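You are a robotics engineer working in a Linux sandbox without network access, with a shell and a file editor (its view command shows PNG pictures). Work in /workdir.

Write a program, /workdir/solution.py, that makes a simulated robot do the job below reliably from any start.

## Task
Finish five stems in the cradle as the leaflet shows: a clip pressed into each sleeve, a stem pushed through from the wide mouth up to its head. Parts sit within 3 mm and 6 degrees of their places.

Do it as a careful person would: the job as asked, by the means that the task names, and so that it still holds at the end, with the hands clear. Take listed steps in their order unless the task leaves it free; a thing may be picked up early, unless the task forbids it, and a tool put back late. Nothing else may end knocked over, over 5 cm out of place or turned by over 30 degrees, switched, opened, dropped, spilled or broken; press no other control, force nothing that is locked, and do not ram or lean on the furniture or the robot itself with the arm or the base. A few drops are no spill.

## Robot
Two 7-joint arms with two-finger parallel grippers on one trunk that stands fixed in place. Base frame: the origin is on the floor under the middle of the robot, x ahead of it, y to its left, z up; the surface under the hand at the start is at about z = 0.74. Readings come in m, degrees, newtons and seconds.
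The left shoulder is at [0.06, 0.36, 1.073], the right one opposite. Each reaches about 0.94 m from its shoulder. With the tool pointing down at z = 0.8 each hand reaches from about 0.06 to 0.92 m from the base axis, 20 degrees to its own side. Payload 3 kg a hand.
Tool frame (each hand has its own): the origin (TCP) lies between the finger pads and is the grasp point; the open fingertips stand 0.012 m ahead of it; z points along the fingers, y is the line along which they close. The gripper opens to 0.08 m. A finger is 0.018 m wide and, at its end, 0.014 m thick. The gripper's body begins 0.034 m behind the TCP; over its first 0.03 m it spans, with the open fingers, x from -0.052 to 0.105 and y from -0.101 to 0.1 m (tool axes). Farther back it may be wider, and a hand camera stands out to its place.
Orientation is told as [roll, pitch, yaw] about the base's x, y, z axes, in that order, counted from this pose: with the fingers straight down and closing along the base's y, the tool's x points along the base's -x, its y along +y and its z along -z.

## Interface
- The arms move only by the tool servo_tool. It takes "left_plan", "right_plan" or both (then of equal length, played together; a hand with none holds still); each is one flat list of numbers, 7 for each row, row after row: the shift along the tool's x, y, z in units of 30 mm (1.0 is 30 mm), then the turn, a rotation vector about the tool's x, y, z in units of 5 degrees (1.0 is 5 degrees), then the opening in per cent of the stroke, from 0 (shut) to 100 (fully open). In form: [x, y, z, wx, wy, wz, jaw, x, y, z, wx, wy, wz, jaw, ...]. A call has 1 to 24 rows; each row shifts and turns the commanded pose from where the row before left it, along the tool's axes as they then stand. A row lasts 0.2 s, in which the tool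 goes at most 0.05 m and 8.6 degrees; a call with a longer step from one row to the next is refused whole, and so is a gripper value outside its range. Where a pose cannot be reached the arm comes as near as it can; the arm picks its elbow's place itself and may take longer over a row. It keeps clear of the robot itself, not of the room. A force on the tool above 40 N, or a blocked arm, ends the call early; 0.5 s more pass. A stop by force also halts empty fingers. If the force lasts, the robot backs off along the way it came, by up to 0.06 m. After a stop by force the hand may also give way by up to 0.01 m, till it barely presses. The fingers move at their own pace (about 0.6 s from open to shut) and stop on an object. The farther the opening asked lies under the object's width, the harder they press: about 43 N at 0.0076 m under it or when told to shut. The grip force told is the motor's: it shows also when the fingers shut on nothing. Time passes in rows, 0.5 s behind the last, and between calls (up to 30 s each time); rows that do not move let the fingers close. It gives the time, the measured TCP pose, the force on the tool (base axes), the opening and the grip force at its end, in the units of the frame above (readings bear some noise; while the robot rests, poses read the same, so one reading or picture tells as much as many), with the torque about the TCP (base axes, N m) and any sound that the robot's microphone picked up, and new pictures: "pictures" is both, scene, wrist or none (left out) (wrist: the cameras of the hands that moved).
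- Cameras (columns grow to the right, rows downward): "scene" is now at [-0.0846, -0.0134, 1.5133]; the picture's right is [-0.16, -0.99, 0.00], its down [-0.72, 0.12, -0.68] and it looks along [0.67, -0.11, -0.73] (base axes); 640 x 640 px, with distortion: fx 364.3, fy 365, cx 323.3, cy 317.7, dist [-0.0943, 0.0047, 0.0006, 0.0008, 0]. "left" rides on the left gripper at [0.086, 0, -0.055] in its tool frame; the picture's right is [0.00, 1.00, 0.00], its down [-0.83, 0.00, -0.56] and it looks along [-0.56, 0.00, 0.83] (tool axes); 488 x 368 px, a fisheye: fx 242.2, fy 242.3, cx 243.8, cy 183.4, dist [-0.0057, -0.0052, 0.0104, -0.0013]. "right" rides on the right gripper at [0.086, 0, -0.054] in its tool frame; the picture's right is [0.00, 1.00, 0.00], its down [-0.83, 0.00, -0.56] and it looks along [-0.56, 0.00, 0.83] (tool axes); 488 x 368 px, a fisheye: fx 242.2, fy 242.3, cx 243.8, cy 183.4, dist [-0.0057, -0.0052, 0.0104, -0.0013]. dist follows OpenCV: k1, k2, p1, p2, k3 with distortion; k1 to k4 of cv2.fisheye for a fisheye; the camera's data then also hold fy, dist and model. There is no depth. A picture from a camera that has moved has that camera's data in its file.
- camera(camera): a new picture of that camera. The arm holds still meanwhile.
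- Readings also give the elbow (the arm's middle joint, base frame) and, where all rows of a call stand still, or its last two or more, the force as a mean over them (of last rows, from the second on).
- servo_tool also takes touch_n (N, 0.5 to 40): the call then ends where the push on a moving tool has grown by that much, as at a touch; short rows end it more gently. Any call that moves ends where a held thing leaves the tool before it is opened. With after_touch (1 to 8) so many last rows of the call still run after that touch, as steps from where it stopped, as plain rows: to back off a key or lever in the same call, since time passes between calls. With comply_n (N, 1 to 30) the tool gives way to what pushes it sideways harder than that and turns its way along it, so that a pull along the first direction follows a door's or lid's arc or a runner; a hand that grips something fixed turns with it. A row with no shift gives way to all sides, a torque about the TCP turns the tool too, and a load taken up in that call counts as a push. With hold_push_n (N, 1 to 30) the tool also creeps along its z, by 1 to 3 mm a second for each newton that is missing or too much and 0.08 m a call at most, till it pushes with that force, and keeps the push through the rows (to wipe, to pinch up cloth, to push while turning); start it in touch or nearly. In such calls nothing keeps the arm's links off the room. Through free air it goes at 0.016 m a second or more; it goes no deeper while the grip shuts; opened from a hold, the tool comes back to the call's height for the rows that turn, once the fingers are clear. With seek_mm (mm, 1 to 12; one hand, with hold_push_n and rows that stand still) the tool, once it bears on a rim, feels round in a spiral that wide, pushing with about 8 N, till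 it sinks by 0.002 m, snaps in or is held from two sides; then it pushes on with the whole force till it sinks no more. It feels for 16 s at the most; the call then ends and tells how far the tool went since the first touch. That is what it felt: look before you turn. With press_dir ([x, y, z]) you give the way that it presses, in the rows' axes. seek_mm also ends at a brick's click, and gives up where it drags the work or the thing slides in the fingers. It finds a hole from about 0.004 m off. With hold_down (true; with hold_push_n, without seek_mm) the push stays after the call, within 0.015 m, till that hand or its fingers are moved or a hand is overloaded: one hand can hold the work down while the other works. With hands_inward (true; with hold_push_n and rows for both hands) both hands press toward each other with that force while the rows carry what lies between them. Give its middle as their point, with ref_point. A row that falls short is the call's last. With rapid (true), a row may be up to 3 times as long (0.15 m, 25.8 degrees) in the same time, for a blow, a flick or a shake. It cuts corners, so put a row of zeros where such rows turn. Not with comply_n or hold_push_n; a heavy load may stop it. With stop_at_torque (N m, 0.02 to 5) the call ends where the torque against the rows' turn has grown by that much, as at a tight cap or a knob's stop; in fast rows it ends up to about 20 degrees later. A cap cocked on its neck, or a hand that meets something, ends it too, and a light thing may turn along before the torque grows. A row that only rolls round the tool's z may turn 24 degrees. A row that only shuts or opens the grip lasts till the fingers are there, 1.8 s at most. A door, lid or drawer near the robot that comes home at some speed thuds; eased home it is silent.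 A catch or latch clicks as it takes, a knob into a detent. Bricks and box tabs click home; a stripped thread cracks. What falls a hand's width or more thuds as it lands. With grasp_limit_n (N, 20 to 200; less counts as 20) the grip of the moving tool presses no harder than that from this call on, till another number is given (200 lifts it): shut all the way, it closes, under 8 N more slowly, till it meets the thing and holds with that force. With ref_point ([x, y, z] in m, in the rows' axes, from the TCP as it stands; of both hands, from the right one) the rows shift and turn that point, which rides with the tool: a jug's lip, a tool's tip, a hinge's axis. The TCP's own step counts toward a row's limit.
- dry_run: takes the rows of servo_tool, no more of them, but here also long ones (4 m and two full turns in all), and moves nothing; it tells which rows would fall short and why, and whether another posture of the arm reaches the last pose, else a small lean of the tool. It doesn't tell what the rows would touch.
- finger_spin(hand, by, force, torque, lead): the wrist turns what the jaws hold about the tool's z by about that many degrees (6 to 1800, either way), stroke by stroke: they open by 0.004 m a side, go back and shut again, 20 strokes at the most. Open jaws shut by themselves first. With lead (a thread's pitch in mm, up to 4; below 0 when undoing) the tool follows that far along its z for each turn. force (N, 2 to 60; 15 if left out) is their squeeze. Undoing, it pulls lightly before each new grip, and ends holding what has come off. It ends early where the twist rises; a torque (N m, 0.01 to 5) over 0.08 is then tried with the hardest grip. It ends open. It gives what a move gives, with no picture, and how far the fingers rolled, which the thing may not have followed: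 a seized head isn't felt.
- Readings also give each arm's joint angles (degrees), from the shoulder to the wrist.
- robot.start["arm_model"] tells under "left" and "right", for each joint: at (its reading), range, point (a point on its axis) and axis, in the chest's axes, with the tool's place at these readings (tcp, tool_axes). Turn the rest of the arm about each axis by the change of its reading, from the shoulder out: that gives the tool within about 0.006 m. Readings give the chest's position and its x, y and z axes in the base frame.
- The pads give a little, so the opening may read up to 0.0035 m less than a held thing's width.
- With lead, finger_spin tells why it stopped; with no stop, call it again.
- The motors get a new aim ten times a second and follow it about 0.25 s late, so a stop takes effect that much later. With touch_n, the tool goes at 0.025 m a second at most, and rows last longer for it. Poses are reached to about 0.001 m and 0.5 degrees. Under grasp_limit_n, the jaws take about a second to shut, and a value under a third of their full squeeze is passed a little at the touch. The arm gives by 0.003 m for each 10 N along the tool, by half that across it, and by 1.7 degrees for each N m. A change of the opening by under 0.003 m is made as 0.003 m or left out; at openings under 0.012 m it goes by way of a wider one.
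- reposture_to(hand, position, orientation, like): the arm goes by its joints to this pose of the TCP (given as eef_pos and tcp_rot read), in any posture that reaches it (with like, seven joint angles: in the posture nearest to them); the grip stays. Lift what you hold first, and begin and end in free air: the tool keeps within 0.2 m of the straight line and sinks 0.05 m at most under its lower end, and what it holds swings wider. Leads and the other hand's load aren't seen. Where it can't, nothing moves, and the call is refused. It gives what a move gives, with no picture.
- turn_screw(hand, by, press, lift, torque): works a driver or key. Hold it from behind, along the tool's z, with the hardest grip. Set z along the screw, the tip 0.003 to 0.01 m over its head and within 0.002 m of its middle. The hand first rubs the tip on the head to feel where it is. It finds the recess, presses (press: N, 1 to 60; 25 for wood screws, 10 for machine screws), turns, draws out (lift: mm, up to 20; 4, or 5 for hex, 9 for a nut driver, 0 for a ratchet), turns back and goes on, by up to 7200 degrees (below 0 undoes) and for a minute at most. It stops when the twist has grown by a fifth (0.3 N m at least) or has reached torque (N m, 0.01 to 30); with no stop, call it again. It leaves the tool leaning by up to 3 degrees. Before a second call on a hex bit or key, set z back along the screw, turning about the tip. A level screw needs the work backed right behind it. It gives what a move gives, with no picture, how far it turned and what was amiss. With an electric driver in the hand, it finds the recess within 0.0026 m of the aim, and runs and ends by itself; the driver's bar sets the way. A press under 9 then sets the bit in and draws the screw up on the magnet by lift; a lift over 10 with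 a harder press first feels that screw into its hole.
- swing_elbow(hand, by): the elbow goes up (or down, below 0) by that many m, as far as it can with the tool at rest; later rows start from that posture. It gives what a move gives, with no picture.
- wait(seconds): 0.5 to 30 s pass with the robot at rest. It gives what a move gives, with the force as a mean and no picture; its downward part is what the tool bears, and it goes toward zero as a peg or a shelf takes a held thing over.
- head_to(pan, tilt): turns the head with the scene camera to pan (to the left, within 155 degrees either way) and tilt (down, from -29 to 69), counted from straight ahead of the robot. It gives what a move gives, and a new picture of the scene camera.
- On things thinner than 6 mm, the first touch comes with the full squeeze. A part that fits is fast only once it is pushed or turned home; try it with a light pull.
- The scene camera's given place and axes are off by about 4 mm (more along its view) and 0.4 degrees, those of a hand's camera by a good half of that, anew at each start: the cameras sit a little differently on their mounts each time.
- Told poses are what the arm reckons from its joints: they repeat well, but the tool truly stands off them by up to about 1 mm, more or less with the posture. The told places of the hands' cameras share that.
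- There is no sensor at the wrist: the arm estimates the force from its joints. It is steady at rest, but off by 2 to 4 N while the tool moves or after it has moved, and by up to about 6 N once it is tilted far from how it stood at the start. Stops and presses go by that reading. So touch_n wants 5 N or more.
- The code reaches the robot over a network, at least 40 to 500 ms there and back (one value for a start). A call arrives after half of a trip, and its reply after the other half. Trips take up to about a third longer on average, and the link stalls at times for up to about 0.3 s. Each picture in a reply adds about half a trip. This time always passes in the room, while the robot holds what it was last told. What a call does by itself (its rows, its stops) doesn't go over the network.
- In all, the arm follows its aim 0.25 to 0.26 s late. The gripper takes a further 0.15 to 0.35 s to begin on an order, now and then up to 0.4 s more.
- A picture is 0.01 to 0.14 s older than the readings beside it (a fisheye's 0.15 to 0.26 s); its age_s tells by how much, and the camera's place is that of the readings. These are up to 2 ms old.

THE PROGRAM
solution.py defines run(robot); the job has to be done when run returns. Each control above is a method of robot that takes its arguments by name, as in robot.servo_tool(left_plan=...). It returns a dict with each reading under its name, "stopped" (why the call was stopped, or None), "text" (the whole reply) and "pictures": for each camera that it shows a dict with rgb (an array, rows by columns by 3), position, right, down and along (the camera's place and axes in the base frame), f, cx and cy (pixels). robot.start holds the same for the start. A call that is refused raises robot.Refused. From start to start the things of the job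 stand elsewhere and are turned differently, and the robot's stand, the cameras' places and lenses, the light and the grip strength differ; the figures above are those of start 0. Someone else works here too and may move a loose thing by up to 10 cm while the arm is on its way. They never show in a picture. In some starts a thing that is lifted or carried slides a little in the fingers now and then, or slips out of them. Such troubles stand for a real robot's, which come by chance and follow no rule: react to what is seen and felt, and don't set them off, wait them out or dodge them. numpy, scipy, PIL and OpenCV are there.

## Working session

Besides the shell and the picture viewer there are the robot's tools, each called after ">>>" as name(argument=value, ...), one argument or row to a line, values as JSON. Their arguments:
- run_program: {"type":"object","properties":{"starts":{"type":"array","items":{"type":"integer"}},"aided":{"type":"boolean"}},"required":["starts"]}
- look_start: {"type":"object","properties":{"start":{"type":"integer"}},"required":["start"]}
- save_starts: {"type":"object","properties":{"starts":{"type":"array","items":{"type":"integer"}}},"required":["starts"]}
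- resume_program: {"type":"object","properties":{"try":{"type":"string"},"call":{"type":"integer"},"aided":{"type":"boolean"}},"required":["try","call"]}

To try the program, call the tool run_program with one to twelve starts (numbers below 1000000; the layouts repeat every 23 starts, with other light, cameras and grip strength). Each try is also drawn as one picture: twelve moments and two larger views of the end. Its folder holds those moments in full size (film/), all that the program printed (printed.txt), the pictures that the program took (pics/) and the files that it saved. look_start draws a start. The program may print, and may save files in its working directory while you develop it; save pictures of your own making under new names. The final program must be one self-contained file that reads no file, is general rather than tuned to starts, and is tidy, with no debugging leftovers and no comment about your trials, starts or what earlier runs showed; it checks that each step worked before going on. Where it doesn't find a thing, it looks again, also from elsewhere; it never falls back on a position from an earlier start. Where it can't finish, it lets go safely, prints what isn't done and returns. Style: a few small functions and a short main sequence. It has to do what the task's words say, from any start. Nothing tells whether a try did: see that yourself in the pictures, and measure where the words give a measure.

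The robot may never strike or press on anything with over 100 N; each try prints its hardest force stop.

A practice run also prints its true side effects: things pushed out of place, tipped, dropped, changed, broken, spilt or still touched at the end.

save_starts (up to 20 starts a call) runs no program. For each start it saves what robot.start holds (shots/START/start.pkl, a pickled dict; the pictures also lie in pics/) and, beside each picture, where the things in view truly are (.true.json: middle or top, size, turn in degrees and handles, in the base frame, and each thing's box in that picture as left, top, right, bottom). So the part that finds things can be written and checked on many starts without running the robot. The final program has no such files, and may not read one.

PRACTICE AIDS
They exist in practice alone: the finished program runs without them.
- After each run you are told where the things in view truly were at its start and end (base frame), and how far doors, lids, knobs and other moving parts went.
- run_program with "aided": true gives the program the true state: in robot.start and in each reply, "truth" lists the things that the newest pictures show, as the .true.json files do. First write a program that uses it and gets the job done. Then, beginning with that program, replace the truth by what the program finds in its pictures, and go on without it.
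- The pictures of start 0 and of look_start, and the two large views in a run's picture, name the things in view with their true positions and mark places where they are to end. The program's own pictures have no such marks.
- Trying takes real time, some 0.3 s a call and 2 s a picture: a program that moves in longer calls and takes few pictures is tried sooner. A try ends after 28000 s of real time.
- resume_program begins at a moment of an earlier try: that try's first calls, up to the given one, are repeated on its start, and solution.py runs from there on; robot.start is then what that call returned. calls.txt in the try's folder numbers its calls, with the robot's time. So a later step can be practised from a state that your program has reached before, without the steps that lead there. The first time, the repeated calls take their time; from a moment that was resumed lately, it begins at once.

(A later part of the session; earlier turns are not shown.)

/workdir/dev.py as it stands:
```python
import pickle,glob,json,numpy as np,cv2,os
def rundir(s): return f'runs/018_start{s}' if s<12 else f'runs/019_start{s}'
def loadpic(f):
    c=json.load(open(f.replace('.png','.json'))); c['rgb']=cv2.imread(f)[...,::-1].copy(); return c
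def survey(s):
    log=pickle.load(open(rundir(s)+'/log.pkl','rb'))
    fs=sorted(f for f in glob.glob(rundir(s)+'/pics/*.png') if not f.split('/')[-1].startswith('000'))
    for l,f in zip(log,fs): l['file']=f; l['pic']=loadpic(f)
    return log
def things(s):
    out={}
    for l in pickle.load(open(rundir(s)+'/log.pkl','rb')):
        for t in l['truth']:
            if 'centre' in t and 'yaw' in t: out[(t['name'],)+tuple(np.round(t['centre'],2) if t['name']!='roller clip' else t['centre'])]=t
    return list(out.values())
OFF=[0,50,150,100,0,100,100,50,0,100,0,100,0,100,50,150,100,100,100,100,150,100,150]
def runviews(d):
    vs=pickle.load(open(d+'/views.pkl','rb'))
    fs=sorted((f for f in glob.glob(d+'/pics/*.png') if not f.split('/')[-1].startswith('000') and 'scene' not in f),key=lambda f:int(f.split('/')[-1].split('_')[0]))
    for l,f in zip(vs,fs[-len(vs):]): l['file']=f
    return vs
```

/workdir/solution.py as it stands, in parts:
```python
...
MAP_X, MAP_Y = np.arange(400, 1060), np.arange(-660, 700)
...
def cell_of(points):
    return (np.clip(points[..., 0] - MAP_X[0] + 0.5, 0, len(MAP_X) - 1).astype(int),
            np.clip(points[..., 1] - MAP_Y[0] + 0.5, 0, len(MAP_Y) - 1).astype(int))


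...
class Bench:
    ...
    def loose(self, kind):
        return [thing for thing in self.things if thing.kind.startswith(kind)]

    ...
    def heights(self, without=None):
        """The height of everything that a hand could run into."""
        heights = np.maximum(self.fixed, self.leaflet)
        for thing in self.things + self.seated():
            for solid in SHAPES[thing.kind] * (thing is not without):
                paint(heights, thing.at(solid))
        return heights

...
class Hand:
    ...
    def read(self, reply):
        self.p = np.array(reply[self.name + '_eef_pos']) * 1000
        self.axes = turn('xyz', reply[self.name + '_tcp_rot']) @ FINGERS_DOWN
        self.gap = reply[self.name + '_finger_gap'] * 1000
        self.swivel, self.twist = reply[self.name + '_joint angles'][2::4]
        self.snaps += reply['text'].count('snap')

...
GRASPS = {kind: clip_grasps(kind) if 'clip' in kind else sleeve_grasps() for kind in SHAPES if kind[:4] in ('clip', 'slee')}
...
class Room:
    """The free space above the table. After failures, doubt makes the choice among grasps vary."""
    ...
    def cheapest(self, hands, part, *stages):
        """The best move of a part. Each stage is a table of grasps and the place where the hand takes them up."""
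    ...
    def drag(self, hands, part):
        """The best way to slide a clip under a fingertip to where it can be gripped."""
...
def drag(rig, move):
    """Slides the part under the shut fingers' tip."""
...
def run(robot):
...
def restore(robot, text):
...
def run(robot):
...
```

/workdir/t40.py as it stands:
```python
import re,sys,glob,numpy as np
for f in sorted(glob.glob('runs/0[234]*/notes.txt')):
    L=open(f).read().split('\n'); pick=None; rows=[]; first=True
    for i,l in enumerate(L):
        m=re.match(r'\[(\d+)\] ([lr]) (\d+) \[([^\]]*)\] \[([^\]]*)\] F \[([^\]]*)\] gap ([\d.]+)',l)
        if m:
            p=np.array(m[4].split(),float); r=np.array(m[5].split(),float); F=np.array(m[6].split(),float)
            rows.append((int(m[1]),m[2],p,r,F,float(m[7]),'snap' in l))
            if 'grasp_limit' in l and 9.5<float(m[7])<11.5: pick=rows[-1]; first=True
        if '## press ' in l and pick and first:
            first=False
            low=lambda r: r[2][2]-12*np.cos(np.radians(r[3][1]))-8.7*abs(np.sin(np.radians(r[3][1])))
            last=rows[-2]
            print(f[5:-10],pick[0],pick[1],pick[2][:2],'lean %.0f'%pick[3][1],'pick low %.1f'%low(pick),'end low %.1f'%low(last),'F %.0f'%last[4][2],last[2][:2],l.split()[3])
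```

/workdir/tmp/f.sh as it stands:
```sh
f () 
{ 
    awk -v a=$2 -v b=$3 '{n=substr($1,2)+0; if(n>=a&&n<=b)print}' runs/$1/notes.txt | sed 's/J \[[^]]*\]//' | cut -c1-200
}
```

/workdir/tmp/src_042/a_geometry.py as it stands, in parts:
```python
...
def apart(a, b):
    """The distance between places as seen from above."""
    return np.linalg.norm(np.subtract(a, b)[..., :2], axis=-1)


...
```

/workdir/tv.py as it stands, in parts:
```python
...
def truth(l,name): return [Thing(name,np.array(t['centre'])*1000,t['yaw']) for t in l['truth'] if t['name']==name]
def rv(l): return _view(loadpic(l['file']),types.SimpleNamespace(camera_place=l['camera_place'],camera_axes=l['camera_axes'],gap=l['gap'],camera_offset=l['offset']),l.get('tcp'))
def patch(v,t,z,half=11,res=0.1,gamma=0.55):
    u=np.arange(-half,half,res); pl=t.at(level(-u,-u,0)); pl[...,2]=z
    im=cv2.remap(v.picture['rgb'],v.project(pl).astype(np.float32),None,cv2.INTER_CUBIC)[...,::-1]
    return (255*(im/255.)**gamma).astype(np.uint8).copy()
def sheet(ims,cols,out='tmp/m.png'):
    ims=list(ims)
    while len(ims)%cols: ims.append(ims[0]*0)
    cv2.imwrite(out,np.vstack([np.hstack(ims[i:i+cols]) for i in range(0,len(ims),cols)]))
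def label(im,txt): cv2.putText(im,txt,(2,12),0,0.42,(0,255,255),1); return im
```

```bash
cd /workdir && grep "##" runs/044_start15/notes.txt | awk '{n=substr($1,2)+0; if(n>=160)print}' | cut -c1-150 | grep -v "## press False"
```

```text
[161] ## inspect sleeve [571.5 -15.7 747.9] -0 s0.59 err [ 1.5  0.3 -0.1] -0 right 9s
[161] ## plan 0.5 right [90. 25.  0.] o80 -> GOAL [725.3  83.  775.5] 90 0s
[167] ## take True gap 67.7 10s
[170] ## in_hand sleeve [724.6  83.1 807.1] 90 s0.55 err [-0.4  0.1 -0.9] 0 shift [0.  0.3 0. ] 0s
[178] ## seat_sleeve [np.float64(83.0)]sleeve [725.5  82.9 775.5] 90 s0.54 err [ 0.5 -0.1 -0.5] 0 true [725.  83. 776.] 73s
[183] ## inspect clip [763.4 296.5 742.5] 164 s0.59 err [-0.6 -0.5  0.5] 1 left 11s
[183] ## plan 0.1 left [90. 20.  0.] o19 -> GOAL [860.3  84.2 785.5] 90 0s
[189] ## take True gap 10.4 9s
[192] ## in_hand clip [856.6  84.5 801.1] 90 s0.62 err [-0.4 -0.5  0.1] -1 shift [ 0.   0.8 -0. ] 0s
[202] ## press True [863.4  83.8 800.2]
[204] ## press_clip snap [860.3  83.1 775.5] 41s
[208] ## inspect clip [630.3  15.6 742.5] 66 s0.56 err [-0.7 -0.4  0.5] 2 left 7s
[208] ## plan 0.5 left [90. 20.  0.] o19 -> GOAL [815.1  84.3 785.5] 90 0s
[213] ## take True gap 10.4 9s
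[216] ## in_hand clip [811.4  83.7 801.4] 90 s0.72 err [-0.6 -0.3 -0.6] 0 shift [ 0.   0.3 -0. ] 0s
[226] ## press True [818.   83.8 799.6]
[228] ## press_clip snap [815.3  83.1 775.5] 38s
[232] ## inspect clip [893.1 159.2 742.5] 175 s0.60 err [ 0.1 -0.8  0.5] 3 left 5s
[232] ## plan 7.1 left [15. 25.  4.] o19 -> clip [590.  -17.  742.5] 0 0s
[242] ## take False gap 0.0 13s
[246] ## inspect clip [673.8 -22.3 742.5] -27 s0.61 err [-0.2 -0.3  0.5] 2 left 7s
[246] ## plan 0.6 right [90. 20.  0.] o19 -> GOAL [770.2  85.1 785.5] 90 0s
[251] ## inspect clip [673.9 -22.7 742.5] -30 s0.51 err [-0.1 -0.7  0.5] -1 right 11s
[251] ## plan 0.9 right [90. 20.  0.] o19 -> GOAL [770.2  85.1 785.5] 90 0s
[257] ## take True gap 10.4 8s
[260] ## in_hand clip [765.8  85.6 801.8] 90 s0.71 err [-0.2  0.6 -0.2] 1 shift [-0.   0.6  0. ] 0s
[312] ## MISHAP in press_clip
[326] ## check_sleeves [[-0.8, 0.0], [-0.7, 0.2], [0.2, 0.1], [-0.1, -0.2], [-0.2, 1.0]] 4s
[326] ## recover  18s
[330] ## inspect clip [628.3 -16.5 742.5] 87 s0.51 err [ 0.3 -0.5  0.5] -2 right 5s
[330] ## plan 0.1 left [90. 20.  0.] o19 -> GOAL [770.2  85.1 785.5] 90 0s
[335] ## inspect clip [627.3 -15.7 742.5] 92 s0.56 err [-0.7  0.3  0.5] 3 left 9s
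[335] ## plan 0.1 left [90. 20.  0.] o19 -> GOAL [770.2  85.1 785.5] 90 0s
[340] ## take True gap 10.1 6s
[343] ## in_hand clip [766.8  86.  802. ] 90 s0.81 err [-0.2  0.  -0. ] 1 shift [-0.  -0.1 -0. ] 0s
[353] ## press True [772.1  84.3 800.6]
[355] ## press_clip snap [770.3  83.  775.5] 36s
[359] ## inspect clip [736.1  -6.9 742.5] -126 s0.54 err [-0.9 -0.9  0.5] -2 left 6s
[359] ## plan 0.1 left [ 0. 20.  0.] o19 -> clip [590.  -17.  742.5] 0 0s
[364] ## take True gap 6.5 6s
[365] ## MISHAP in press_clip
[371] ## check_sleeves [[-0.8, 0.0], [-0.7, 0.2], [0.2, 0.1], [-0.1, -0.2], [-0.2, 1.0]] 4s
[371] ## recover  8s
[375] ## inspect clip [892.8 159.1 742.5] -161 s0.53 err [-0.2  0.1  0.5] -9 left 5s
[375] ## plan 13.3 left [-30.  30.   4.] o20 -> clip [590.  -17.  742.5] 0 0s
[380] ## take False gap 0.0 6s
[387] ## inspect GONE clip [675.1 -42.8 742.5] 0.43 8s
[394] ## inspect GONE clip [675.5 -43.  742.5] 0.27 8s
[401] ## inspect GONE clip [675.2 -42.7 742.5] 0.28 8s
[408] ## inspect GONE clip [677.2 -43.2 742.5] 0.29 8s
[415] ## inspect GONE clip [677.1 -43.  742.5] 0.29 9s
[422] ## inspect GONE clip [677.5 -44.2 742.5] 0.29 9s
[429] ## inspect GONE clip [676.8 -44.1 742.5] 0.30 9s
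[436] ## inspect GONE clip [676.5 -42.1 742.5] 0.27 9s
[443] ## inspect GONE clip [677.1 -43.2 742.5] 0.28 10s
[450] ## inspect GONE clip [676.7 -43.  742.5] 0.27 9s
[457] ## inspect GONE clip [677.4 -43.2 742.5] 0.28 9s
[464] ## inspect GONE clip [676.8 -42.3 742.5] 0.30 9s
[471] ## inspect GONE clip [677.1 -43.  742.5] 0.28 9s
[478] ## inspect GONE clip [676.7 -42.9 742.5] 0.30 8s
[485] ## inspect GONE clip [675.6 -42.4 742.5] 0.29 9s
[492] ## inspect GONE clip [675.6 -43.3 742.5] 0.29 9s
[499] ## inspect GONE clip [677.1 -43.3 742.5] 0.30 8s
[503] ## inspect clip on its side [676.9 -43.9 743.8] -50 s0.31 err [ 0.9 -1.9 -2.2] 13 left 4s
[503] ## plan 0.2 left [90. 25.  0.] o19 -> clip on its side [570.  343.  743.8] 90 0s
[515] ## take True gap 6.5 12s
[533] ## inspect GONE clip on its side [570.  343.  743.8] 0.00 9s
[538] ## END bare sleeve [860  83 776] y90 t0 | [815  83 776] y90 t0 | [770  83 776] y90 t0 | [725  83 776] y90 t0 | [680  83 776] y90 t0
[538] ## END roller clip [895 157 742] y170 t0 | [860  85 784] y91 t0 | [815  85 784] y90 t0 | [770  85 784] y89 t0 | [572 344 746] y-156 t90
[538] ## END bare stem [ 845 -174  755] y1 t0 | [ 845 -210  755] y0 t0 | [ 845 -246  755] y-2 t0 | [ 844 -102  755] y4 t0 | [ 844 -138  755] y2 t0
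[538] ## real 803
```

```bash
cd /workdir && . tmp/f.sh; f 044_start15 232 242 | cut -c1-150;  f 044_start15 251 312 | cut -c1-120 | awk 'NR<32 || /##/'; f 044_start15 359 380 | cut -c1-200; python t40.py | grep 044
```

```text
[232] ## inspect clip [893.1 159.2 742.5] 175 s0.60 err [ 0.1 -0.8  0.5] 3 left 5s
[232] ## plan 7.1 left [15. 25.  4.] o19 -> clip [590.  -17.  742.5] 0 0s
[233] l 8 [897.3 160.1 819.7] [   4.3   24.8 -167.9] F [-0.2 -0.1 -1.7] gap 19.8    
[234] l 2 [897.4 160.3 819.6] [   4.3   24.9 -167.9] F [-0.3 -0.3 -1.7] gap 19.8    
[235] l 2 [897.4 160.4 766.8] [   4.3   24.9 -167.9] F [-1.  -0.1 -1.4] gap 19.8  {'touch_n': 6}  
[236] l 1 [897.5 160.7 756.7] [   4.3   24.8 -167.9] F [-1.4 -0.6 -1.6] gap 19.8  {'touch_n': 6}  
[237] l 2 [897.5 160.8 756.6] [   4.3   24.9 -167.9] F [-1.4 -0.5 -1.6] gap 19.8    
[238] l 2 [897.5 160.8 756.6] [   4.3   24.9 -167.9] F [-1.4 -0.5 -1.7] gap 19.8    
[239] l 2 [897.2 160.9 757.9] [   4.3   24.9 -167.9] F [-1.2 -0.3 -2.4] gap 19.8    
[240] l 2 [897.2 160.9 757.8] [   4.3   24.8 -167.9] F [-1.2 -0.3 -2.5] gap 19.8    
[241] l 1 [897.9 161.1 759.1] [   4.4   25.  -167.9] F [-1.  -2.2  1.7] gap 0.0  {'grasp_limit_n': 30}  
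[242] l 3 [897.3 161.3 782.3] [   4.3   24.8 -167.9] F [-1.1  0.7 -1.8] gap 0.0    
[242] ## take False gap 0.0 13s
[251] ## inspect clip [673.9 -22.7 742.5] -30 s0.51 err [-0.1 -0.7  0.5] -1 right 11s
[251] ## plan 0.9 right [90. 20.  0.] o19 -> GOAL [770.2  85.1 785.5] 90 0s
[252] r 16 [672.4 -24.2 815.6] [ 0.  19.9 59.8] F [-0.3  1.6  0.5] gap 18.4    
[253] r 2 [672.5 -24.1 765.9] [ 0.  19.9 59.9] F [-0.5  0.4  0.7] gap 18.4  {'touch_n': 6}  
[254] r 1 [672.6 -24.4 757.5] [ 0.  19.9 59.9] F [-0.7  1.2  1.5] gap 18.4  {'touch_n': 6}  
[255] r 2 [672.7 -24.2 756.7] [ 0.  19.9 59.9] F [-1.1  2.   1.6] gap 18.4    
[256] r 1 [672.7 -24.3 756.7] [ 0.  19.9 59.9] F [-1.2  2.   1.6] gap 10.4  {'grasp_limit_n': 30}  
[257] r 3 [672.8 -24.4 781.7] [ 0.  19.8 59.9] F [-0.6  1.6 -1.5] gap 10.4    
[257] ## take True gap 10.4 8s
[258] r 19 [768.6  85.7 815.8] [  0.2  20.1 179.9] F [-2.1 -0.5 -1.1] gap 10.4    
[259] r 2 [768.6  85.6 816. ] [  0.2  20.1 179.9] F [-2.1 -0.6 -1.1] gap 10.4    
[260] ## in_hand clip [765.8  85.6 801.8] 90 s0.71 err [-0.2  0.6 -0.2] 1 shift [-0.   0.6  0. ] 0s
[261] r 2 [772.9  85.9 802.3] [  0.2  20.1 179.9] F [-0.9  1.1 -3. ] gap 10.4    
[262] r 2 [772.9  85.8 802.4] [  0.2  20.1 179.9] F [-0.8  1.1 -3. ] gap 10.4    
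[263] r 2 [773.8  84.7 803.1] [  0.2  20.1 179.9] F [-0.7  2.3 -2. ] gap 10.4    
[264] r 2 [773.9  84.6 803.2] [  0.2  20.1 179.9] F [-0.7  2.3 -1.9] gap 10.4    
[265] r 2 [772.5  85.3 802.3] [  0.2  20.1 179.8] F [-1.4  2.1 -0.7] gap 10.4    
[266] r 2 [772.8  85.2 799.8] [  0.2  20.1 179.9] F [-1.7  2.2 -0.3] gap 10.4    
[267] r 3 [773.   85.3 799.5] [  0.1  20.3 179.8] F [-1.7  0.9  6.2] gap 10.4    
[268] r 2 [773.2  85.4 799.6] [ -0.2  20.5 179.7] F [-3.1  1.4 10.6] gap 10.4    
[269] r 2 [773.1  85.3 799.5] [ -0.3  20.7 179.6] F [-1.8  1.7 14.7] gap 10.4    
[270] r 2 [773.   85.3 799.5] [ -0.3  20.9 179.6] F [-0.9  1.5 18.3] gap 10.4    
[271] r 2 [773.1  85.2 799.4] [ -0.5  21.  179.6] F [-3.   1.7 22.6] gap 10.4    
[272] r 5 [772.7  84.7 799.8] [  0.1  20.3 179.8] F [-1.1  0.4  1.1] gap 10.4    
[272] ## press False [772.8  85.2 799.8]
[273] r 1 [772.5  84.9 802.8] [  0.   20.3 179.8] F [-0.2  0.3  0.1] gap 10.4    
[274] r 2 [774.1  85.1 802.7] [  0.   20.3 179.8] F [-1.5  0.  -0.3] gap 10.4    
[275] r 2 [773.9  85.2 799.6] [  0.   20.3 179.8] F [-1.8  0.2  0.9] gap 10.4    
[276] r 3 [773.8  85.2 799.4] [ -0.1  20.5 179.7] F [-1.2 -0.1  7.5] gap 10.4    
[277] r 2 [773.8  85.2 799.4] [ -0.2  20.5 179.7] F [-2.6  0.5 11.5] gap 10.4    
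[278] r 2 [773.9  85.3 799.3] [ -0.2  20.6 179.7] F [-4.8 -0.9 16.1] gap 10.4    
[281] ## press False [773.9  85.2 799.6]
[290] ## press False [772.2  85.5 799.6]
[300] ## press False [773.4  86.7 800.1]
[311] ## press False [773.1  83.8 800.4]
[312] ## MISHAP in press_clip
[359] ## inspect clip [736.1  -6.9 742.5] -126 s0.54 err [-0.9 -0.9  0.5] -2 left 6s
[359] ## plan 0.1 left [ 0. 20.  0.] o19 -> clip [590.  -17.  742.5] 0 0s
[360] l 10 [736.1  -6.1 816.3] [   0.1   20.3 -125.4] F [-1.3 -0.5 -1.4] gap 18.4    
[361] l 2 [735.9  -5.6 764.6] [   0.    20.2 -125.5] F [-1.1 -0.2 -1.4] gap 18.4  {'touch_n': 6}  
[362] l 1 [736.4  -5.7 755. ] [   0.    20.2 -125.5] F [-1.5 -0.5 -0.6] gap 18.4  {'touch_n': 6}  
[363] l 1 [736.4  -5.7 755. ] [   0.    20.2 -125.5] F [-1.5 -0.3 -0.6] gap 6.5  {'grasp_limit_n': 30}  
[364] l 3 [736.   -5.2 779.6] [   0.    20.2 -125.5] F [-2.3 -2.1 -1.2] gap 6.5    
[364] ## take True gap 6.5 6s
[365] l 20 [636.3 -13.1 816.3] [  0.2  20.3 -39.7] F [-1.8 -1.8 -1.9] gap 0.0   stopped in row 14 (left hand): the held thing left the tool; the commanded pose is now the measured one 
[365] ## MISHAP in press_clip
[366] l 8 [652.2 -73.3 848.3] [ -0.2  20.1 -75. ] F [-1.2 -2.4 -1. ] gap 79.9    
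[367] l 2 [652.3 -73.2 848.4] [ -0.2  20.1 -74.9] F [-1.2 -2.4 -1.2] gap 79.9    
[369] l 7 [754.5  22.5 854.2] [   0.    19.9 -105. ] F [-1.3 -1.2 -2. ] gap 79.9    
[370] l 2 [754.3  22.4 854.2] [   0.    19.9 -105. ] F [-1.3 -1.2 -1.9] gap 79.9    
[371] ## check_sleeves [[-0.8, 0.0], [-0.7, 0.2], [0.2, 0.1], [-0.1, -0.2], [-0.2, 1.0]] 4s
[371] ## recover  8s
[372] l 15 [810.6 182.  814.9] [  0.1   0.3 164.8] F [-2.4 -0.5 -2.7] gap 79.9    
[373] l 1 [810.2 181.7 798.2] [  0.1   0.3 164.9] F [-1.6 -1.3 -2. ] gap 79.9  {'touch_n': 8}  
[374] l 2 [810.2 181.9 798.1] [  0.1   0.3 164.9] F [-1.6 -1.1 -1.9] gap 79.9    
[375] ## inspect clip [892.8 159.1 742.5] -161 s0.53 err [-0.2  0.1  0.5] -9 left 5s
[375] ## plan 13.3 left [-30.  30.   4.] o20 -> clip [590.  -17.  742.5] 0 0s
[376] l 7 [894.9 159.6 821.1] [  4.7  29.9 171.6] F [-0.8  0.7 -2.4] gap 19.8    
[377] l 2 [894.7 159.5 766.6] [  4.7  30.  171.6] F [-0.9  0.7 -1.5] gap 19.8  {'touch_n': 6}  
[378] l 1 [894.8 160.1 757.6] [  4.7  29.9 171.7] F [-1.   0.  -0.1] gap 19.8  {'touch_n': 6} stopped in row 1 (left hand): the force on the tool changed by as much as was asked; the commanded pose no
[379] l 1 [895.1 160.2 759.2] [  4.7  30.  171.7] F [-1.8  0.2  2.7] gap 0.0  {'grasp_limit_n': 30}  
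[380] l 3 [894.5 159.1 782.1] [  4.7  29.9 171.6] F [-0.2 -0.3 -2.6] gap 0.0    
[380] ## take False gap 0.0 6s
044_start15 188 l [763.9 299.1] lean 20 pick low 742.7 end low 784.0 F 14 [862.9  83.9] True
044_start15 212 l [632.5  14.6] lean 20 pick low 742.4 end low 783.8 F 13 [817.5  84. ] True
044_start15 256 r [672.7 -24.3] lean 20 pick low 742.5 end low 785.1 F 23 [773.1  85.2] False
044_start15 339 l [629.  -15.7] lean 20 pick low 742.9 end low 784.6 F 13 [771.7  84. ] True
044_start4 197 r [592.1 113.2] lean 25 pick low 742.1 end low 783.9 F 15 [862.  -64.7] True
044_start4 234 l [718.  213.3] lean 35 pick low 742.3 end low 784.4 F 13 [814.6 -65.5] True
044_start4 262 r [ 646.6 -144.4] lean 20 pick low 742.2 end low 783.7 F 24 [776.6 -63.7] False
044_start4 340 l [587. 153.] lean 20 pick low 742.9 end low 784.2 F 14 [772.3 -65.2] True
044_start4 385 r [589.7 130.6] lean 20 pick low 742.8 end low 784.3 F 17 [726.7 -64.8] True
044_start4 436 r [590.2 127.7] lean 20 pick low 743.3 end low 784.9 F 16 [681.8 -64.5] True
044_start7 169 l [764.2 235.7] lean 20 pick low 742.5 end low 783.9 F 12 [817.5 -16.7] True
044_start7 194 l [673.5 183.6] lean 20 pick low 742.6 end low 784.1 F 14 [771.9 -16.1] True
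044_start7 225 l [819.6 159.6] lean 20 pick low 742.7 end low 784.2 F 17 [677.8 -16.7] True
044_start7 254 r [555.4  69.5] lean 36 pick low 742.8 end low 784.2 F 12 [859.8 -15.4] True
044_start7 398 l [629.5 200.6] lean 20 pick low 742.5 end low 784.0 F 15 [727.2 -16.4] True
```

```bash
cd /workdir && for r in runs/0[234]*_start*; do [ -f $r/notes.txt ] && grep "## inspect\|## plan\|## take\|## drag" $r/notes.txt | awk -v r=${r#runs/} '/inspect/{i=$0} /## plan/{p=$0} /## take|## drag/{ if (i ~ /clip/ && p !~ /GOAL/ || (i ~ /clip/ && $0 ~ /False/)) {split(i,a,"s0"); sub(/.*inspect /,"",a[1]); sub(/.*plan /,"",p); sub(/->.*/,"",p); print r, a[1], "|", p, "|", $3,$4,$6}; i=""}'; done | cut -c1-150
```

```text
022_start3 clip [807.1  94.6 750.5] 153  | 1.7 left [90. 10.  0.] o19  | take True 10.5
022_start3 clip on its side [708.9 -58.8 743.8] 74  | 5.1 left [-180.    0.    0.] o23  | take False 24.3
022_start3 clip [713.8 -56.9 742.5] -12  | 3.1 left [-90.  10.   0.] o23  | take False 22.8
022_start3 clip [714.1 -57.5 742.5] -10  | 3.3 left [-90.  10.   0.] o23  | take False 21.4
022_start3 clip [714.  -56.8 742.5] -6  | 2.9 left [-90.  10.   0.] o19  | take False 19.0
022_start3 clip [714.  -57.3 742.5] -8  | 4.5 left [-90.  10.   0.] o19  | take False 19.0
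022_start3 clip [714.9 -55.8 742.5] -12  | 5.4 right [90.  0.  0.] o23  | take False 22.6
022_start3 clip [713.8 -57.5 742.5] -9  | 4.5 left [-90.   0.   0.] o23  | take False 23.6
022_start3 clip [711.1 -58.8 742.5] -108  | 6.9 left [15.  0.  0.] o23  | take False 22.8
022_start3 clip [711.  -58.2 742.5] -113  | 4.3 left [15.  0.  0.] o23  | take False 24.0
022_start3 clip on its side [710.3 -58.2 743.8] -113  | 4.2 left [15.  0.  0.] o19  | take False 19.0
022_start3 clip [711.1 -58.8 742.5] -106  | 7.5 right [-180.    0.   -4.] o23  | take False 0.0
022_start3 clip [717.6 -59.8 742.5] -109  | 9.1 left [15.  0.  4.] o23  | take False 24.1
022_start3 clip on its side [716.3 -59.6 743.8] -111  | 8.4 left [15.  0.  0.] o23  | take False 24.0
022_start3 clip [720.3 -58.5 742.5] -11  | 5.5 right [90.  0.  0.] o19  | take False 18.5
022_start3 clip [719.8 -58.5 742.5] -13  | 6.0 right [90.  0.  0.] o23  | take False 21.8
022_start3 clip [719.8 -58.3 742.5] -11  | 4.3 right [90.  0.  0.] o23  | take False 24.0
022_start3 clip [720.1 -58.3 742.5] -13  | 5.4 left [-90.   0.   0.] o23  | take False 21.6
022_start3 clip [717.4 -59.8 742.5] -110  | 6.2 left [15.  0.  0.] o23  | take False 24.0
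022_start3 clip [717.1 -60.4 742.5] -112  | 8.1 left [15. 10.  4.] o23  | take True 9.7
025_start3 clip face down [736.5 126.6 750.5] -14  | 1.3 left [90. 20.  0.] o19  | take True 10.5
030_start0 clip [805.   90.6 742.5] -3  | 3.0 left [-90.   0.   0.] o19  | take True 10.5
030_start0 clip [643.5 -53.6 742.5] 171  | 3.0 left [-165.    0.    0.] o19  | take True 6.2
030_start0 clip [ 742.4 -120.3  742.5] -71  | 3.0 right [165.   0.   0.] o19  | take True 6.2
030_start14 clip [ 755.3 -119.3  742.5] 83  | 0.8 right [0. 0. 0.] o19  | take True 6.5
030_start14 clip [ 698.9 -119.8  742.5] 24  | 0.2 left [-180.   25.    0.] o19  | take True 6.5
030_start14 clip [880.6 -90.7 742.5] -71  | 4.6 right [-105.   25.   -4.] o19  | take True 10.3
030_start14 clip face down [624.9  49.3 742.5] 11  | 1.6 left [-15.  25.   0.] o23  | take True 6.5
030_start14 clip face down [651.1 206.3 742.5] -63  | 0.0 left [ 90. -22.   0.] o19  | take True 10.3
030_start14 clip on its side [651.2 205.2 743.8] -67  | 0.0 left [ 90. -22.   0.] o19  | take True 10.6
030_start6 clip [853.2  86.  750.5] 110  | 5.5 left [75. 20.  0.] o0  | drag 16s 
030_start6 clip [882.  -51.2 742.5] 133  | 13.4 right [60. 35. -4.] o24  | take True 12.0
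030_start6 clip [658.2  86.9 750.5] -86  | 1.4 left [ 0. 10.  0.] o19  | take True 6.4
041_start10 clip [781.8 131.5 742.5] -97  | 0.1 left [-90.  20.   0.] o19  | take True 10.4
041_start10 clip [596.7 138.1 742.5] -71  | 0.1 left [90. 20.  0.] o19  | take False 0.0
041_start10 clip [ 743.7 -140.4  742.5] 172  | 1.4 right [-90.   0.   0.] o19  | take True 10.6
041_start10 clip [882.5  72.  750.5] -94  | 7.8 left [-105.   30.   -8.] o0  | drag 8s 
041_start10 clip [846.4 197.8 742.5] -5  | 0.1 left [-180.   20.    0.] o19  | take True 6.5
042_start10 clip [783.2 131.  742.5] -96  | 0.1 left [-90.  20.   0.] o19  | take True 10.4
042_start10 clip [ 743.7 -140.6  742.5] 171  | 0.9 right [105.  25.   0.] o19  | take True 10.6
042_start10 clip [884.1  72.3 750.5] -95  | 9.8 left [-90.  40.   0.] o0  | drag 8s 
042_start10 clip on its side [876.9  85.9 743.8] -0  | 9.1 left [-180.   30.   -8.] o0  | drag 8s 
042_start10 clip on its side [858.8 117.5 743.8] -4  | 0.4 left [-180.   20.    0.] o23  | take True 4.0
042_start10 clip [888.6 202.8 742.5] -156  | 0.3 left [ 0. 30.  0.] o19  | take True 6.6
042_start2 clip [834.  159.9 750.5] -143  | 1.3 left [ 90. -15.   0.] o19  | take True 10.5
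044_start15 clip [893.1 159.2 742.5] 175  | 7.1 left [15. 25.  4.] o19  | take False 0.0
044_start15 clip [736.1  -6.9 742.5] -126  | 0.1 left [ 0. 20.  0.] o19  | take True 6.5
044_start15 clip [892.8 159.1 742.5] -161  | 13.3 left [-30.  30.   4.] o20  | take False 0.0
044_start15 clip on its side [676.9 -43.9 743.8] -50  | 0.2 left [90. 25.  0.] o19  | take True 6.5
044_start4 clip [777.3 230.4 742.5] 62  | 0.1 left [-180.   20.    0.] o19  | take False 0.0
044_start4 clip [788.9 166.5 742.5] 55  | 0.1 left [-180.   20.    0.] o19  | take True 6.3
044_start4 clip [662.9  -6.  750.5] -21  | 1.2 left [-75.  10.   0.] o19  | take True 10.5
044_start7 clip [646.4  39.1 742.5] -135  | 4.9 left [135.  10.   0.] o21  | take False 0.0
044_start7 clip on its side [735.3  85.6 751.8] 87  | 2.3 left [-180.    0.    0.] o19  | take True 4.3
044_start7 clip on its side [629.9 201.9 743.8] 93  | 0.3 left [ 90. -22.   0.] o19  | take True 10.4
```

```bash
cd /workdir && cat > t44.py <<'E'
from tv import *
ims=[]
for l in runviews('runs/044_start15'):
    if l['call'] in (232,375):
        ims.append(label(cv2.resize(rv(l).picture['rgb'][...,::-1],None,fx=1.3,fy=1.3),str(l['call'])))
sheet(ims,2,'tmp/m.png')
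ims=[]
for l in runviews('runs/044_start15'):
    if l['call']>380 and l['tag']=='clip' and l['call']<420 or l['call'] in (503,529,530):
        v=rv(l); t=min(truth(l,'roller clip'),key=lambda t:apart(t.p,v.place))
        ims.append(label(patch(v,replace(t,yaw=0),746,half=12,res=0.12),str(l['call'])+str((v.place-t.p).round())))
sheet(ims,6,'tmp/m2.png')
a=cv2.imread('tmp/m.png'); b=cv2.imread('tmp/m2.png'); b=cv2.resize(b,None,fx=a.shape[1]/b.shape[1],fy=a.shape[1]/b.shape[1]); cv2.imwrite('tmp/m.png',np.vstack([a,b[:,:a.shape[1]]]))
E
python t44.py; ls t*.py | tr '\n' ' '; grep -l "drag" t*.py
```

```text
t1.py t10.py t11.py t12.py t13.py t14.py t15.py t16.py t17.py t18.py t19.py t2.py t20.py t21.py t22.py t23.py t24.py t25.py t26.py t27.py t28.py t29.py t3.py t30.py t31.py t32.py t33.py t34.py t35.py t36.py t37.py t38.py t4.py t40.py t41.py t42.py t43.py t44.py t5.py t6.py t7.py t8.py t9.py t_cal.py tv.py 
```

View /workdir/tmp/m.png

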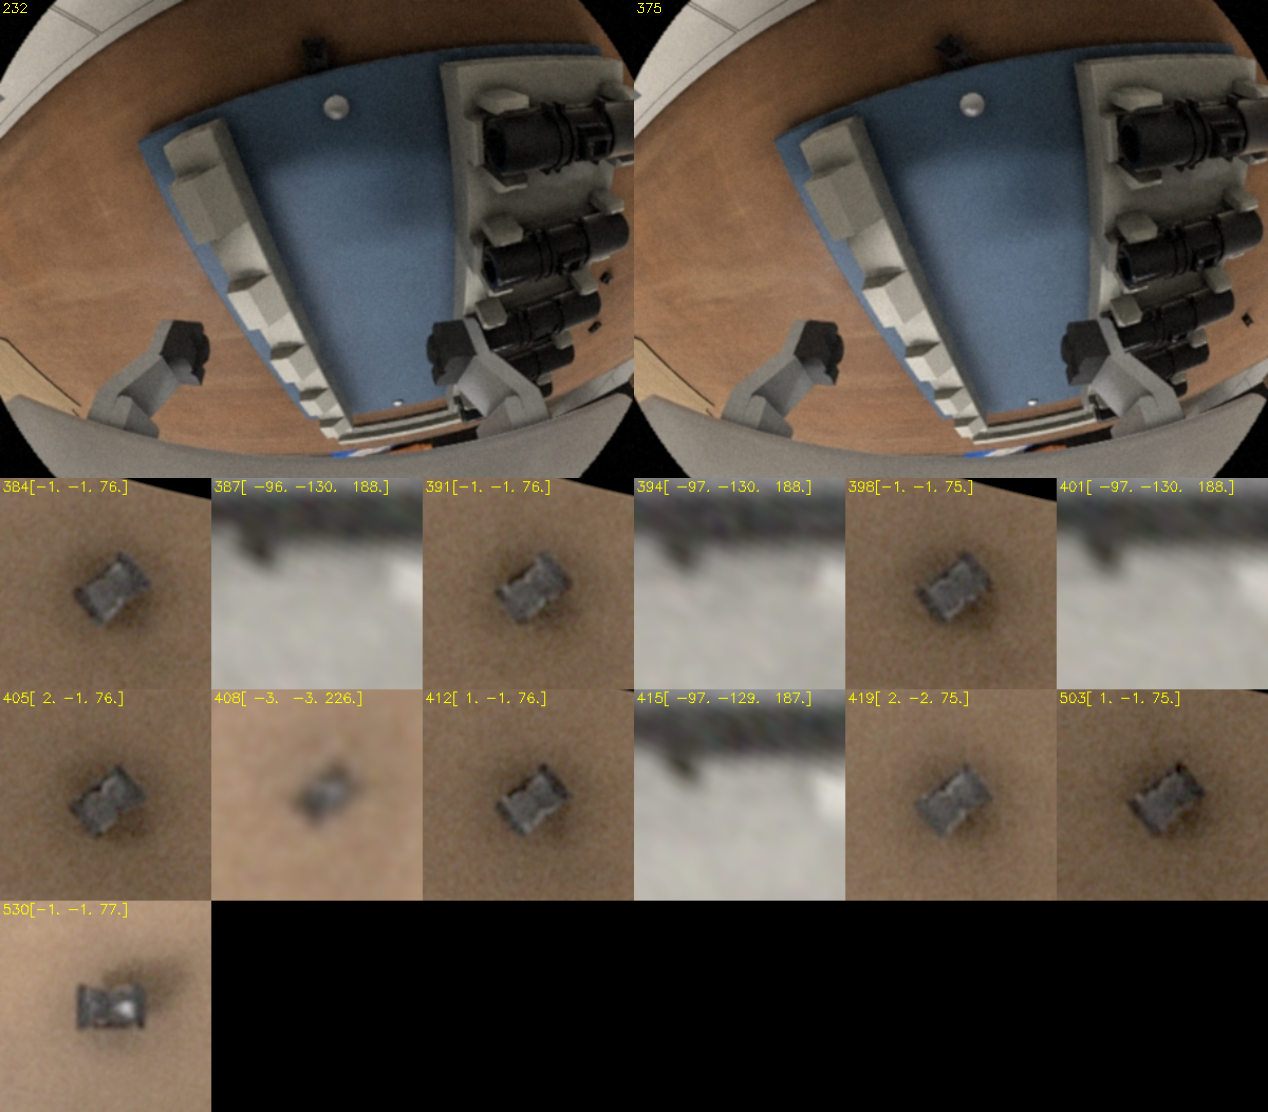

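```bash
cd /workdir && cat > t45.py <<'E'
import solution as S, pickle, types, numpy as np, glob, sys, time
from solution import *
def load(run,cp):
    s=int(run.split('start')[1])
    robot=types.SimpleNamespace(start=pickle.load(open(f'shots/{s}/start.pkl','rb')))
    return restore(robot,open(f'runs/{run}/cp_{cp}.txt').read())
def show(m): return f'{m.cost:.1f} {m.hand.name} {m.grasp.angles} o{m.grasp.opening:.0f} tcp{m.grasp.tcp} -> {m.goal.p}'
if __name__=='__main__':
  rig=load('044_start15',228); B=rig.bench
  print(B.cradle, [ (t.kind,t.p.round(),round(t.score,2)) for t in B.loose('clip')], MAP_X[np.argmax(B.leaflet[:,cell_of(np.array([0,160.]))[1]]>740)])
  old=min(B.loose('clip'),key=lambda t:apart(t.p,[893,160,0]))
  for yaw in (175,-152,90):
    old.p=np.array([893.1,159.2,742.5]); old.yaw=yaw
    room=Room(B.heights(old))
    t=time.time(); print(yaw,show(room.cheapest(rig.hands,old,(GRASPS['clip'],old))),time.time()-t)
    t=time.time(); ms=room.drag(rig.hands,old); print('drags',len(ms),time.time()-t)
    for m in sorted(ms,key=cost_of)[:3]: print('   ',show(m))
E
python t45.py
```

```text
Thing(kind='cradle', p=array([770.3,  83. , 740. ]), yaw=0.04301219651117094, score=0.41035500168800354) [('clip', array([738.,  -4., 742.]), 0.47), ('clip', array([675., -21., 742.]), 0.49), ('clip', array([894., 160., 742.]), 0.51)] 925
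175 8.6 left [15. 25.  4.] o23 tcp[-3.4 -5.1 14.8] -> [893.1 159.2 742.5] 0.03815412521362305
drags 6 0.09323596954345703
    17.3 left [ 0. 30.  8.] o0 tcp[-1.5 11.9 16.5] -> [903.1 176.5 742.5]
    18.7 left [ 0. 30.  8.] o0 tcp[-1.5 11.9 16.5] -> [907.2 173.3 742.5]
    20.2 left [15. 30.  8.] o0 tcp[-4.6 11.1 16.5] -> [893.1 259.2 742.5]
-152 10.9 left [-15.  25.   4.] o19 tcp[-2.7 -0.3 14.7] -> [893.1 159.2 742.5] 0.0391695499420166
drags 6 0.0877838134765625
    13.9 left [-15.  30.   8.] o0 tcp[ 1.6 11.9 16.5] -> [902.2 193.  742.5]
    17.2 left [-15.  30.   8.] o0 tcp[ 1.6 11.9 16.5] -> [903.1 176.5 742.5]
    19.9 left [-15.  30.   8.] o0 tcp[ 1.6 11.9 16.5] -> [893.1 259.2 742.5]
90 7.0 left [75. 30.  4.] o19 tcp[-0.  -4.1 14.9] -> [893.1 159.2 742.5] 0.03940272331237793
drags 6 0.09356284141540527
    17.9 left [90. 30.  8.] o0 tcp[-11.9  -1.5  16.5] -> [903.1 176.5 742.5]
    19.0 left [90. 30.  8.] o0 tcp[-11.9  -1.5  16.5] -> [902.2 193.  742.5]
    21.5 left [90. 30.  8.] o0 tcp[-11.9  -1.5  16.5] -> [907.2 173.3 742.5]
```

```bash
cd /workdir && cat dev.py; ls runs | tr '\n' ' '; ls tmp/*.pkl; grep -l "plan(" t*.py; sed -n 1,40p t24.py | cut -c1-200
```

```text
import pickle,glob,json,numpy as np,cv2,os
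def rundir(s): return f'runs/018_start{s}' if s<12 else f'runs/019_start{s}'
def loadpic(f):
    c=json.load(open(f.replace('.png','.json'))); c['rgb']=cv2.imread(f)[...,::-1].copy(); return c
def survey(s):
    log=pickle.load(open(rundir(s)+'/log.pkl','rb'))
    fs=sorted(f for f in glob.glob(rundir(s)+'/pics/*.png') if not f.split('/')[-1].startswith('000'))
    for l,f in zip(log,fs): l['file']=f; l['pic']=loadpic(f)
    return log
def things(s):
    out={}
    for l in pickle.load(open(rundir(s)+'/log.pkl','rb')):
        for t in l['truth']:
            if 'centre' in t and 'yaw' in t: out[(t['name'],)+tuple(np.round(t['centre'],2) if t['name']!='roller clip' else t['centre'])]=t
    return list(out.values())
OFF=[0,50,150,100,0,100,100,50,0,100,0,100,0,100,50,150,100,100,100,100,150,100,150]
def runviews(d):
    vs=pickle.load(open(d+'/views.pkl','rb'))
    fs=sorted((f for f in glob.glob(d+'/pics/*.png') if not f.split('/')[-1].startswith('000') and 'scene' not in f),key=lambda f:int(f.split('/')[-1].split('_')[0]))
    for l,f in zip(vs,fs[-len(vs):]): l['file']=f
    return vs
002_start1 004_start0 005_start0 006_start0 007_start0 008_start0 009_start0 010_start0 011_start0 012_start0 013_start0 014_start0 015_start0 016_start0 017_start1 017_start2 017_start3 017_start4 018_start0 018_start1 018_start10 018_start11 018_start2 018_start3 018_start4 018_start5 018_start6 018_start7 018_start8 018_start9 019_start12 019_start13 019_start14 019_start15 019_start16 019_start17 019_start18 019_start19 019_start20 019_start21 019_start22 020_start0 020_start14 021_start3 022_start3 023_start3 024_start3 025_start3 026_start3 027_start3 028_start3 029_start3 030_start0 030_start14 030_start2 030_start6 031_start14 032_start14 033_start14 034_start14 035_start14 036_start14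 037_start14 038_start14 039_start14 040_start14 041_start10 041_start2 041_start4 041_start7 042_start10 042_start2 043_start2 044_start15 044_start4 044_start7 tmp/R.pkl
tmp/clutter0.pkl
tmp/clutter1.pkl
tmp/clutter10.pkl
tmp/clutter11.pkl
tmp/clutter12.pkl
tmp/clutter13.pkl
tmp/clutter14.pkl
tmp/clutter15.pkl
tmp/clutter16.pkl
tmp/clutter17.pkl
tmp/clutter18.pkl
tmp/clutter19.pkl
tmp/clutter2.pkl
tmp/clutter20.pkl
tmp/clutter21.pkl
tmp/clutter22.pkl
tmp/clutter3.pkl
tmp/clutter4.pkl
tmp/clutter5.pkl
tmp/clutter6.pkl
tmp/clutter7.pkl
tmp/clutter8.pkl
tmp/clutter9.pkl
tmp/offs.pkl
t11.py
from tv import *
exec(open('src/h_stems.py').read().split('def plan_stem')[0])
class Mishap(Exception): pass
vs={l['call']:l for l in runviews('runs/035_start14')}
for a,b in ((471,474),(518,522),(525,529),(532,536),(539,543),(593,597),(632,636)):
    above,side=rv(vs[a]),rv(vs[b])
    for stem in sorted(find_stems(above),key=lambda s:-s.p[1]):
        if stem.p[1]>-100: continue
        t=min(truth(vs[a],'bare stem'),key=lambda t:apart(t.p,stem.at([101.5,0,0])))
        try: p=triangulate(above, side, Thing('shaft', stem.at([88, 0, 0]), stem.yaw), stem.p)
        except Mishap: print('  mishap'); continue
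        s2=replace(stem,p=p); seen=fit_stem(side, fit_stem(side, s2, [14, 0, 0]), [2, 2, 1]); lp=s2.local(side.place)
        print(a,'err',stem.at([101.5,0,0])-t.p,'s%.2f'%stem.score,'tri z %.1f'%p[2],'seen',seen.at([101.5,0,0])-t.p,'s%.2f'%seen.score,'v%.0f'%np.degrees(np.arctan2(lp[1],lp[2])),roll_of(side,seen))
    print()
v=rv(vs[666]); 
for x in (860,815,770,725,680):
    sl=Thing('sleeve',np.array([x,-17,775.5]),90)
    out=[]
    for r in (-90,-45,0,45,90,180):
        solids=[sl.at(s@turn('x',r).T) for s in SHAPES['sleeve']]
        f=v.slide(v.unblack,sl,*v.outline(solids,1.0),[3,3,2]); out.append('%d: %.2f %s'%(r,f.score,(f.p-sl.p)[:2]))
    print(x,' | '.join(out))
```

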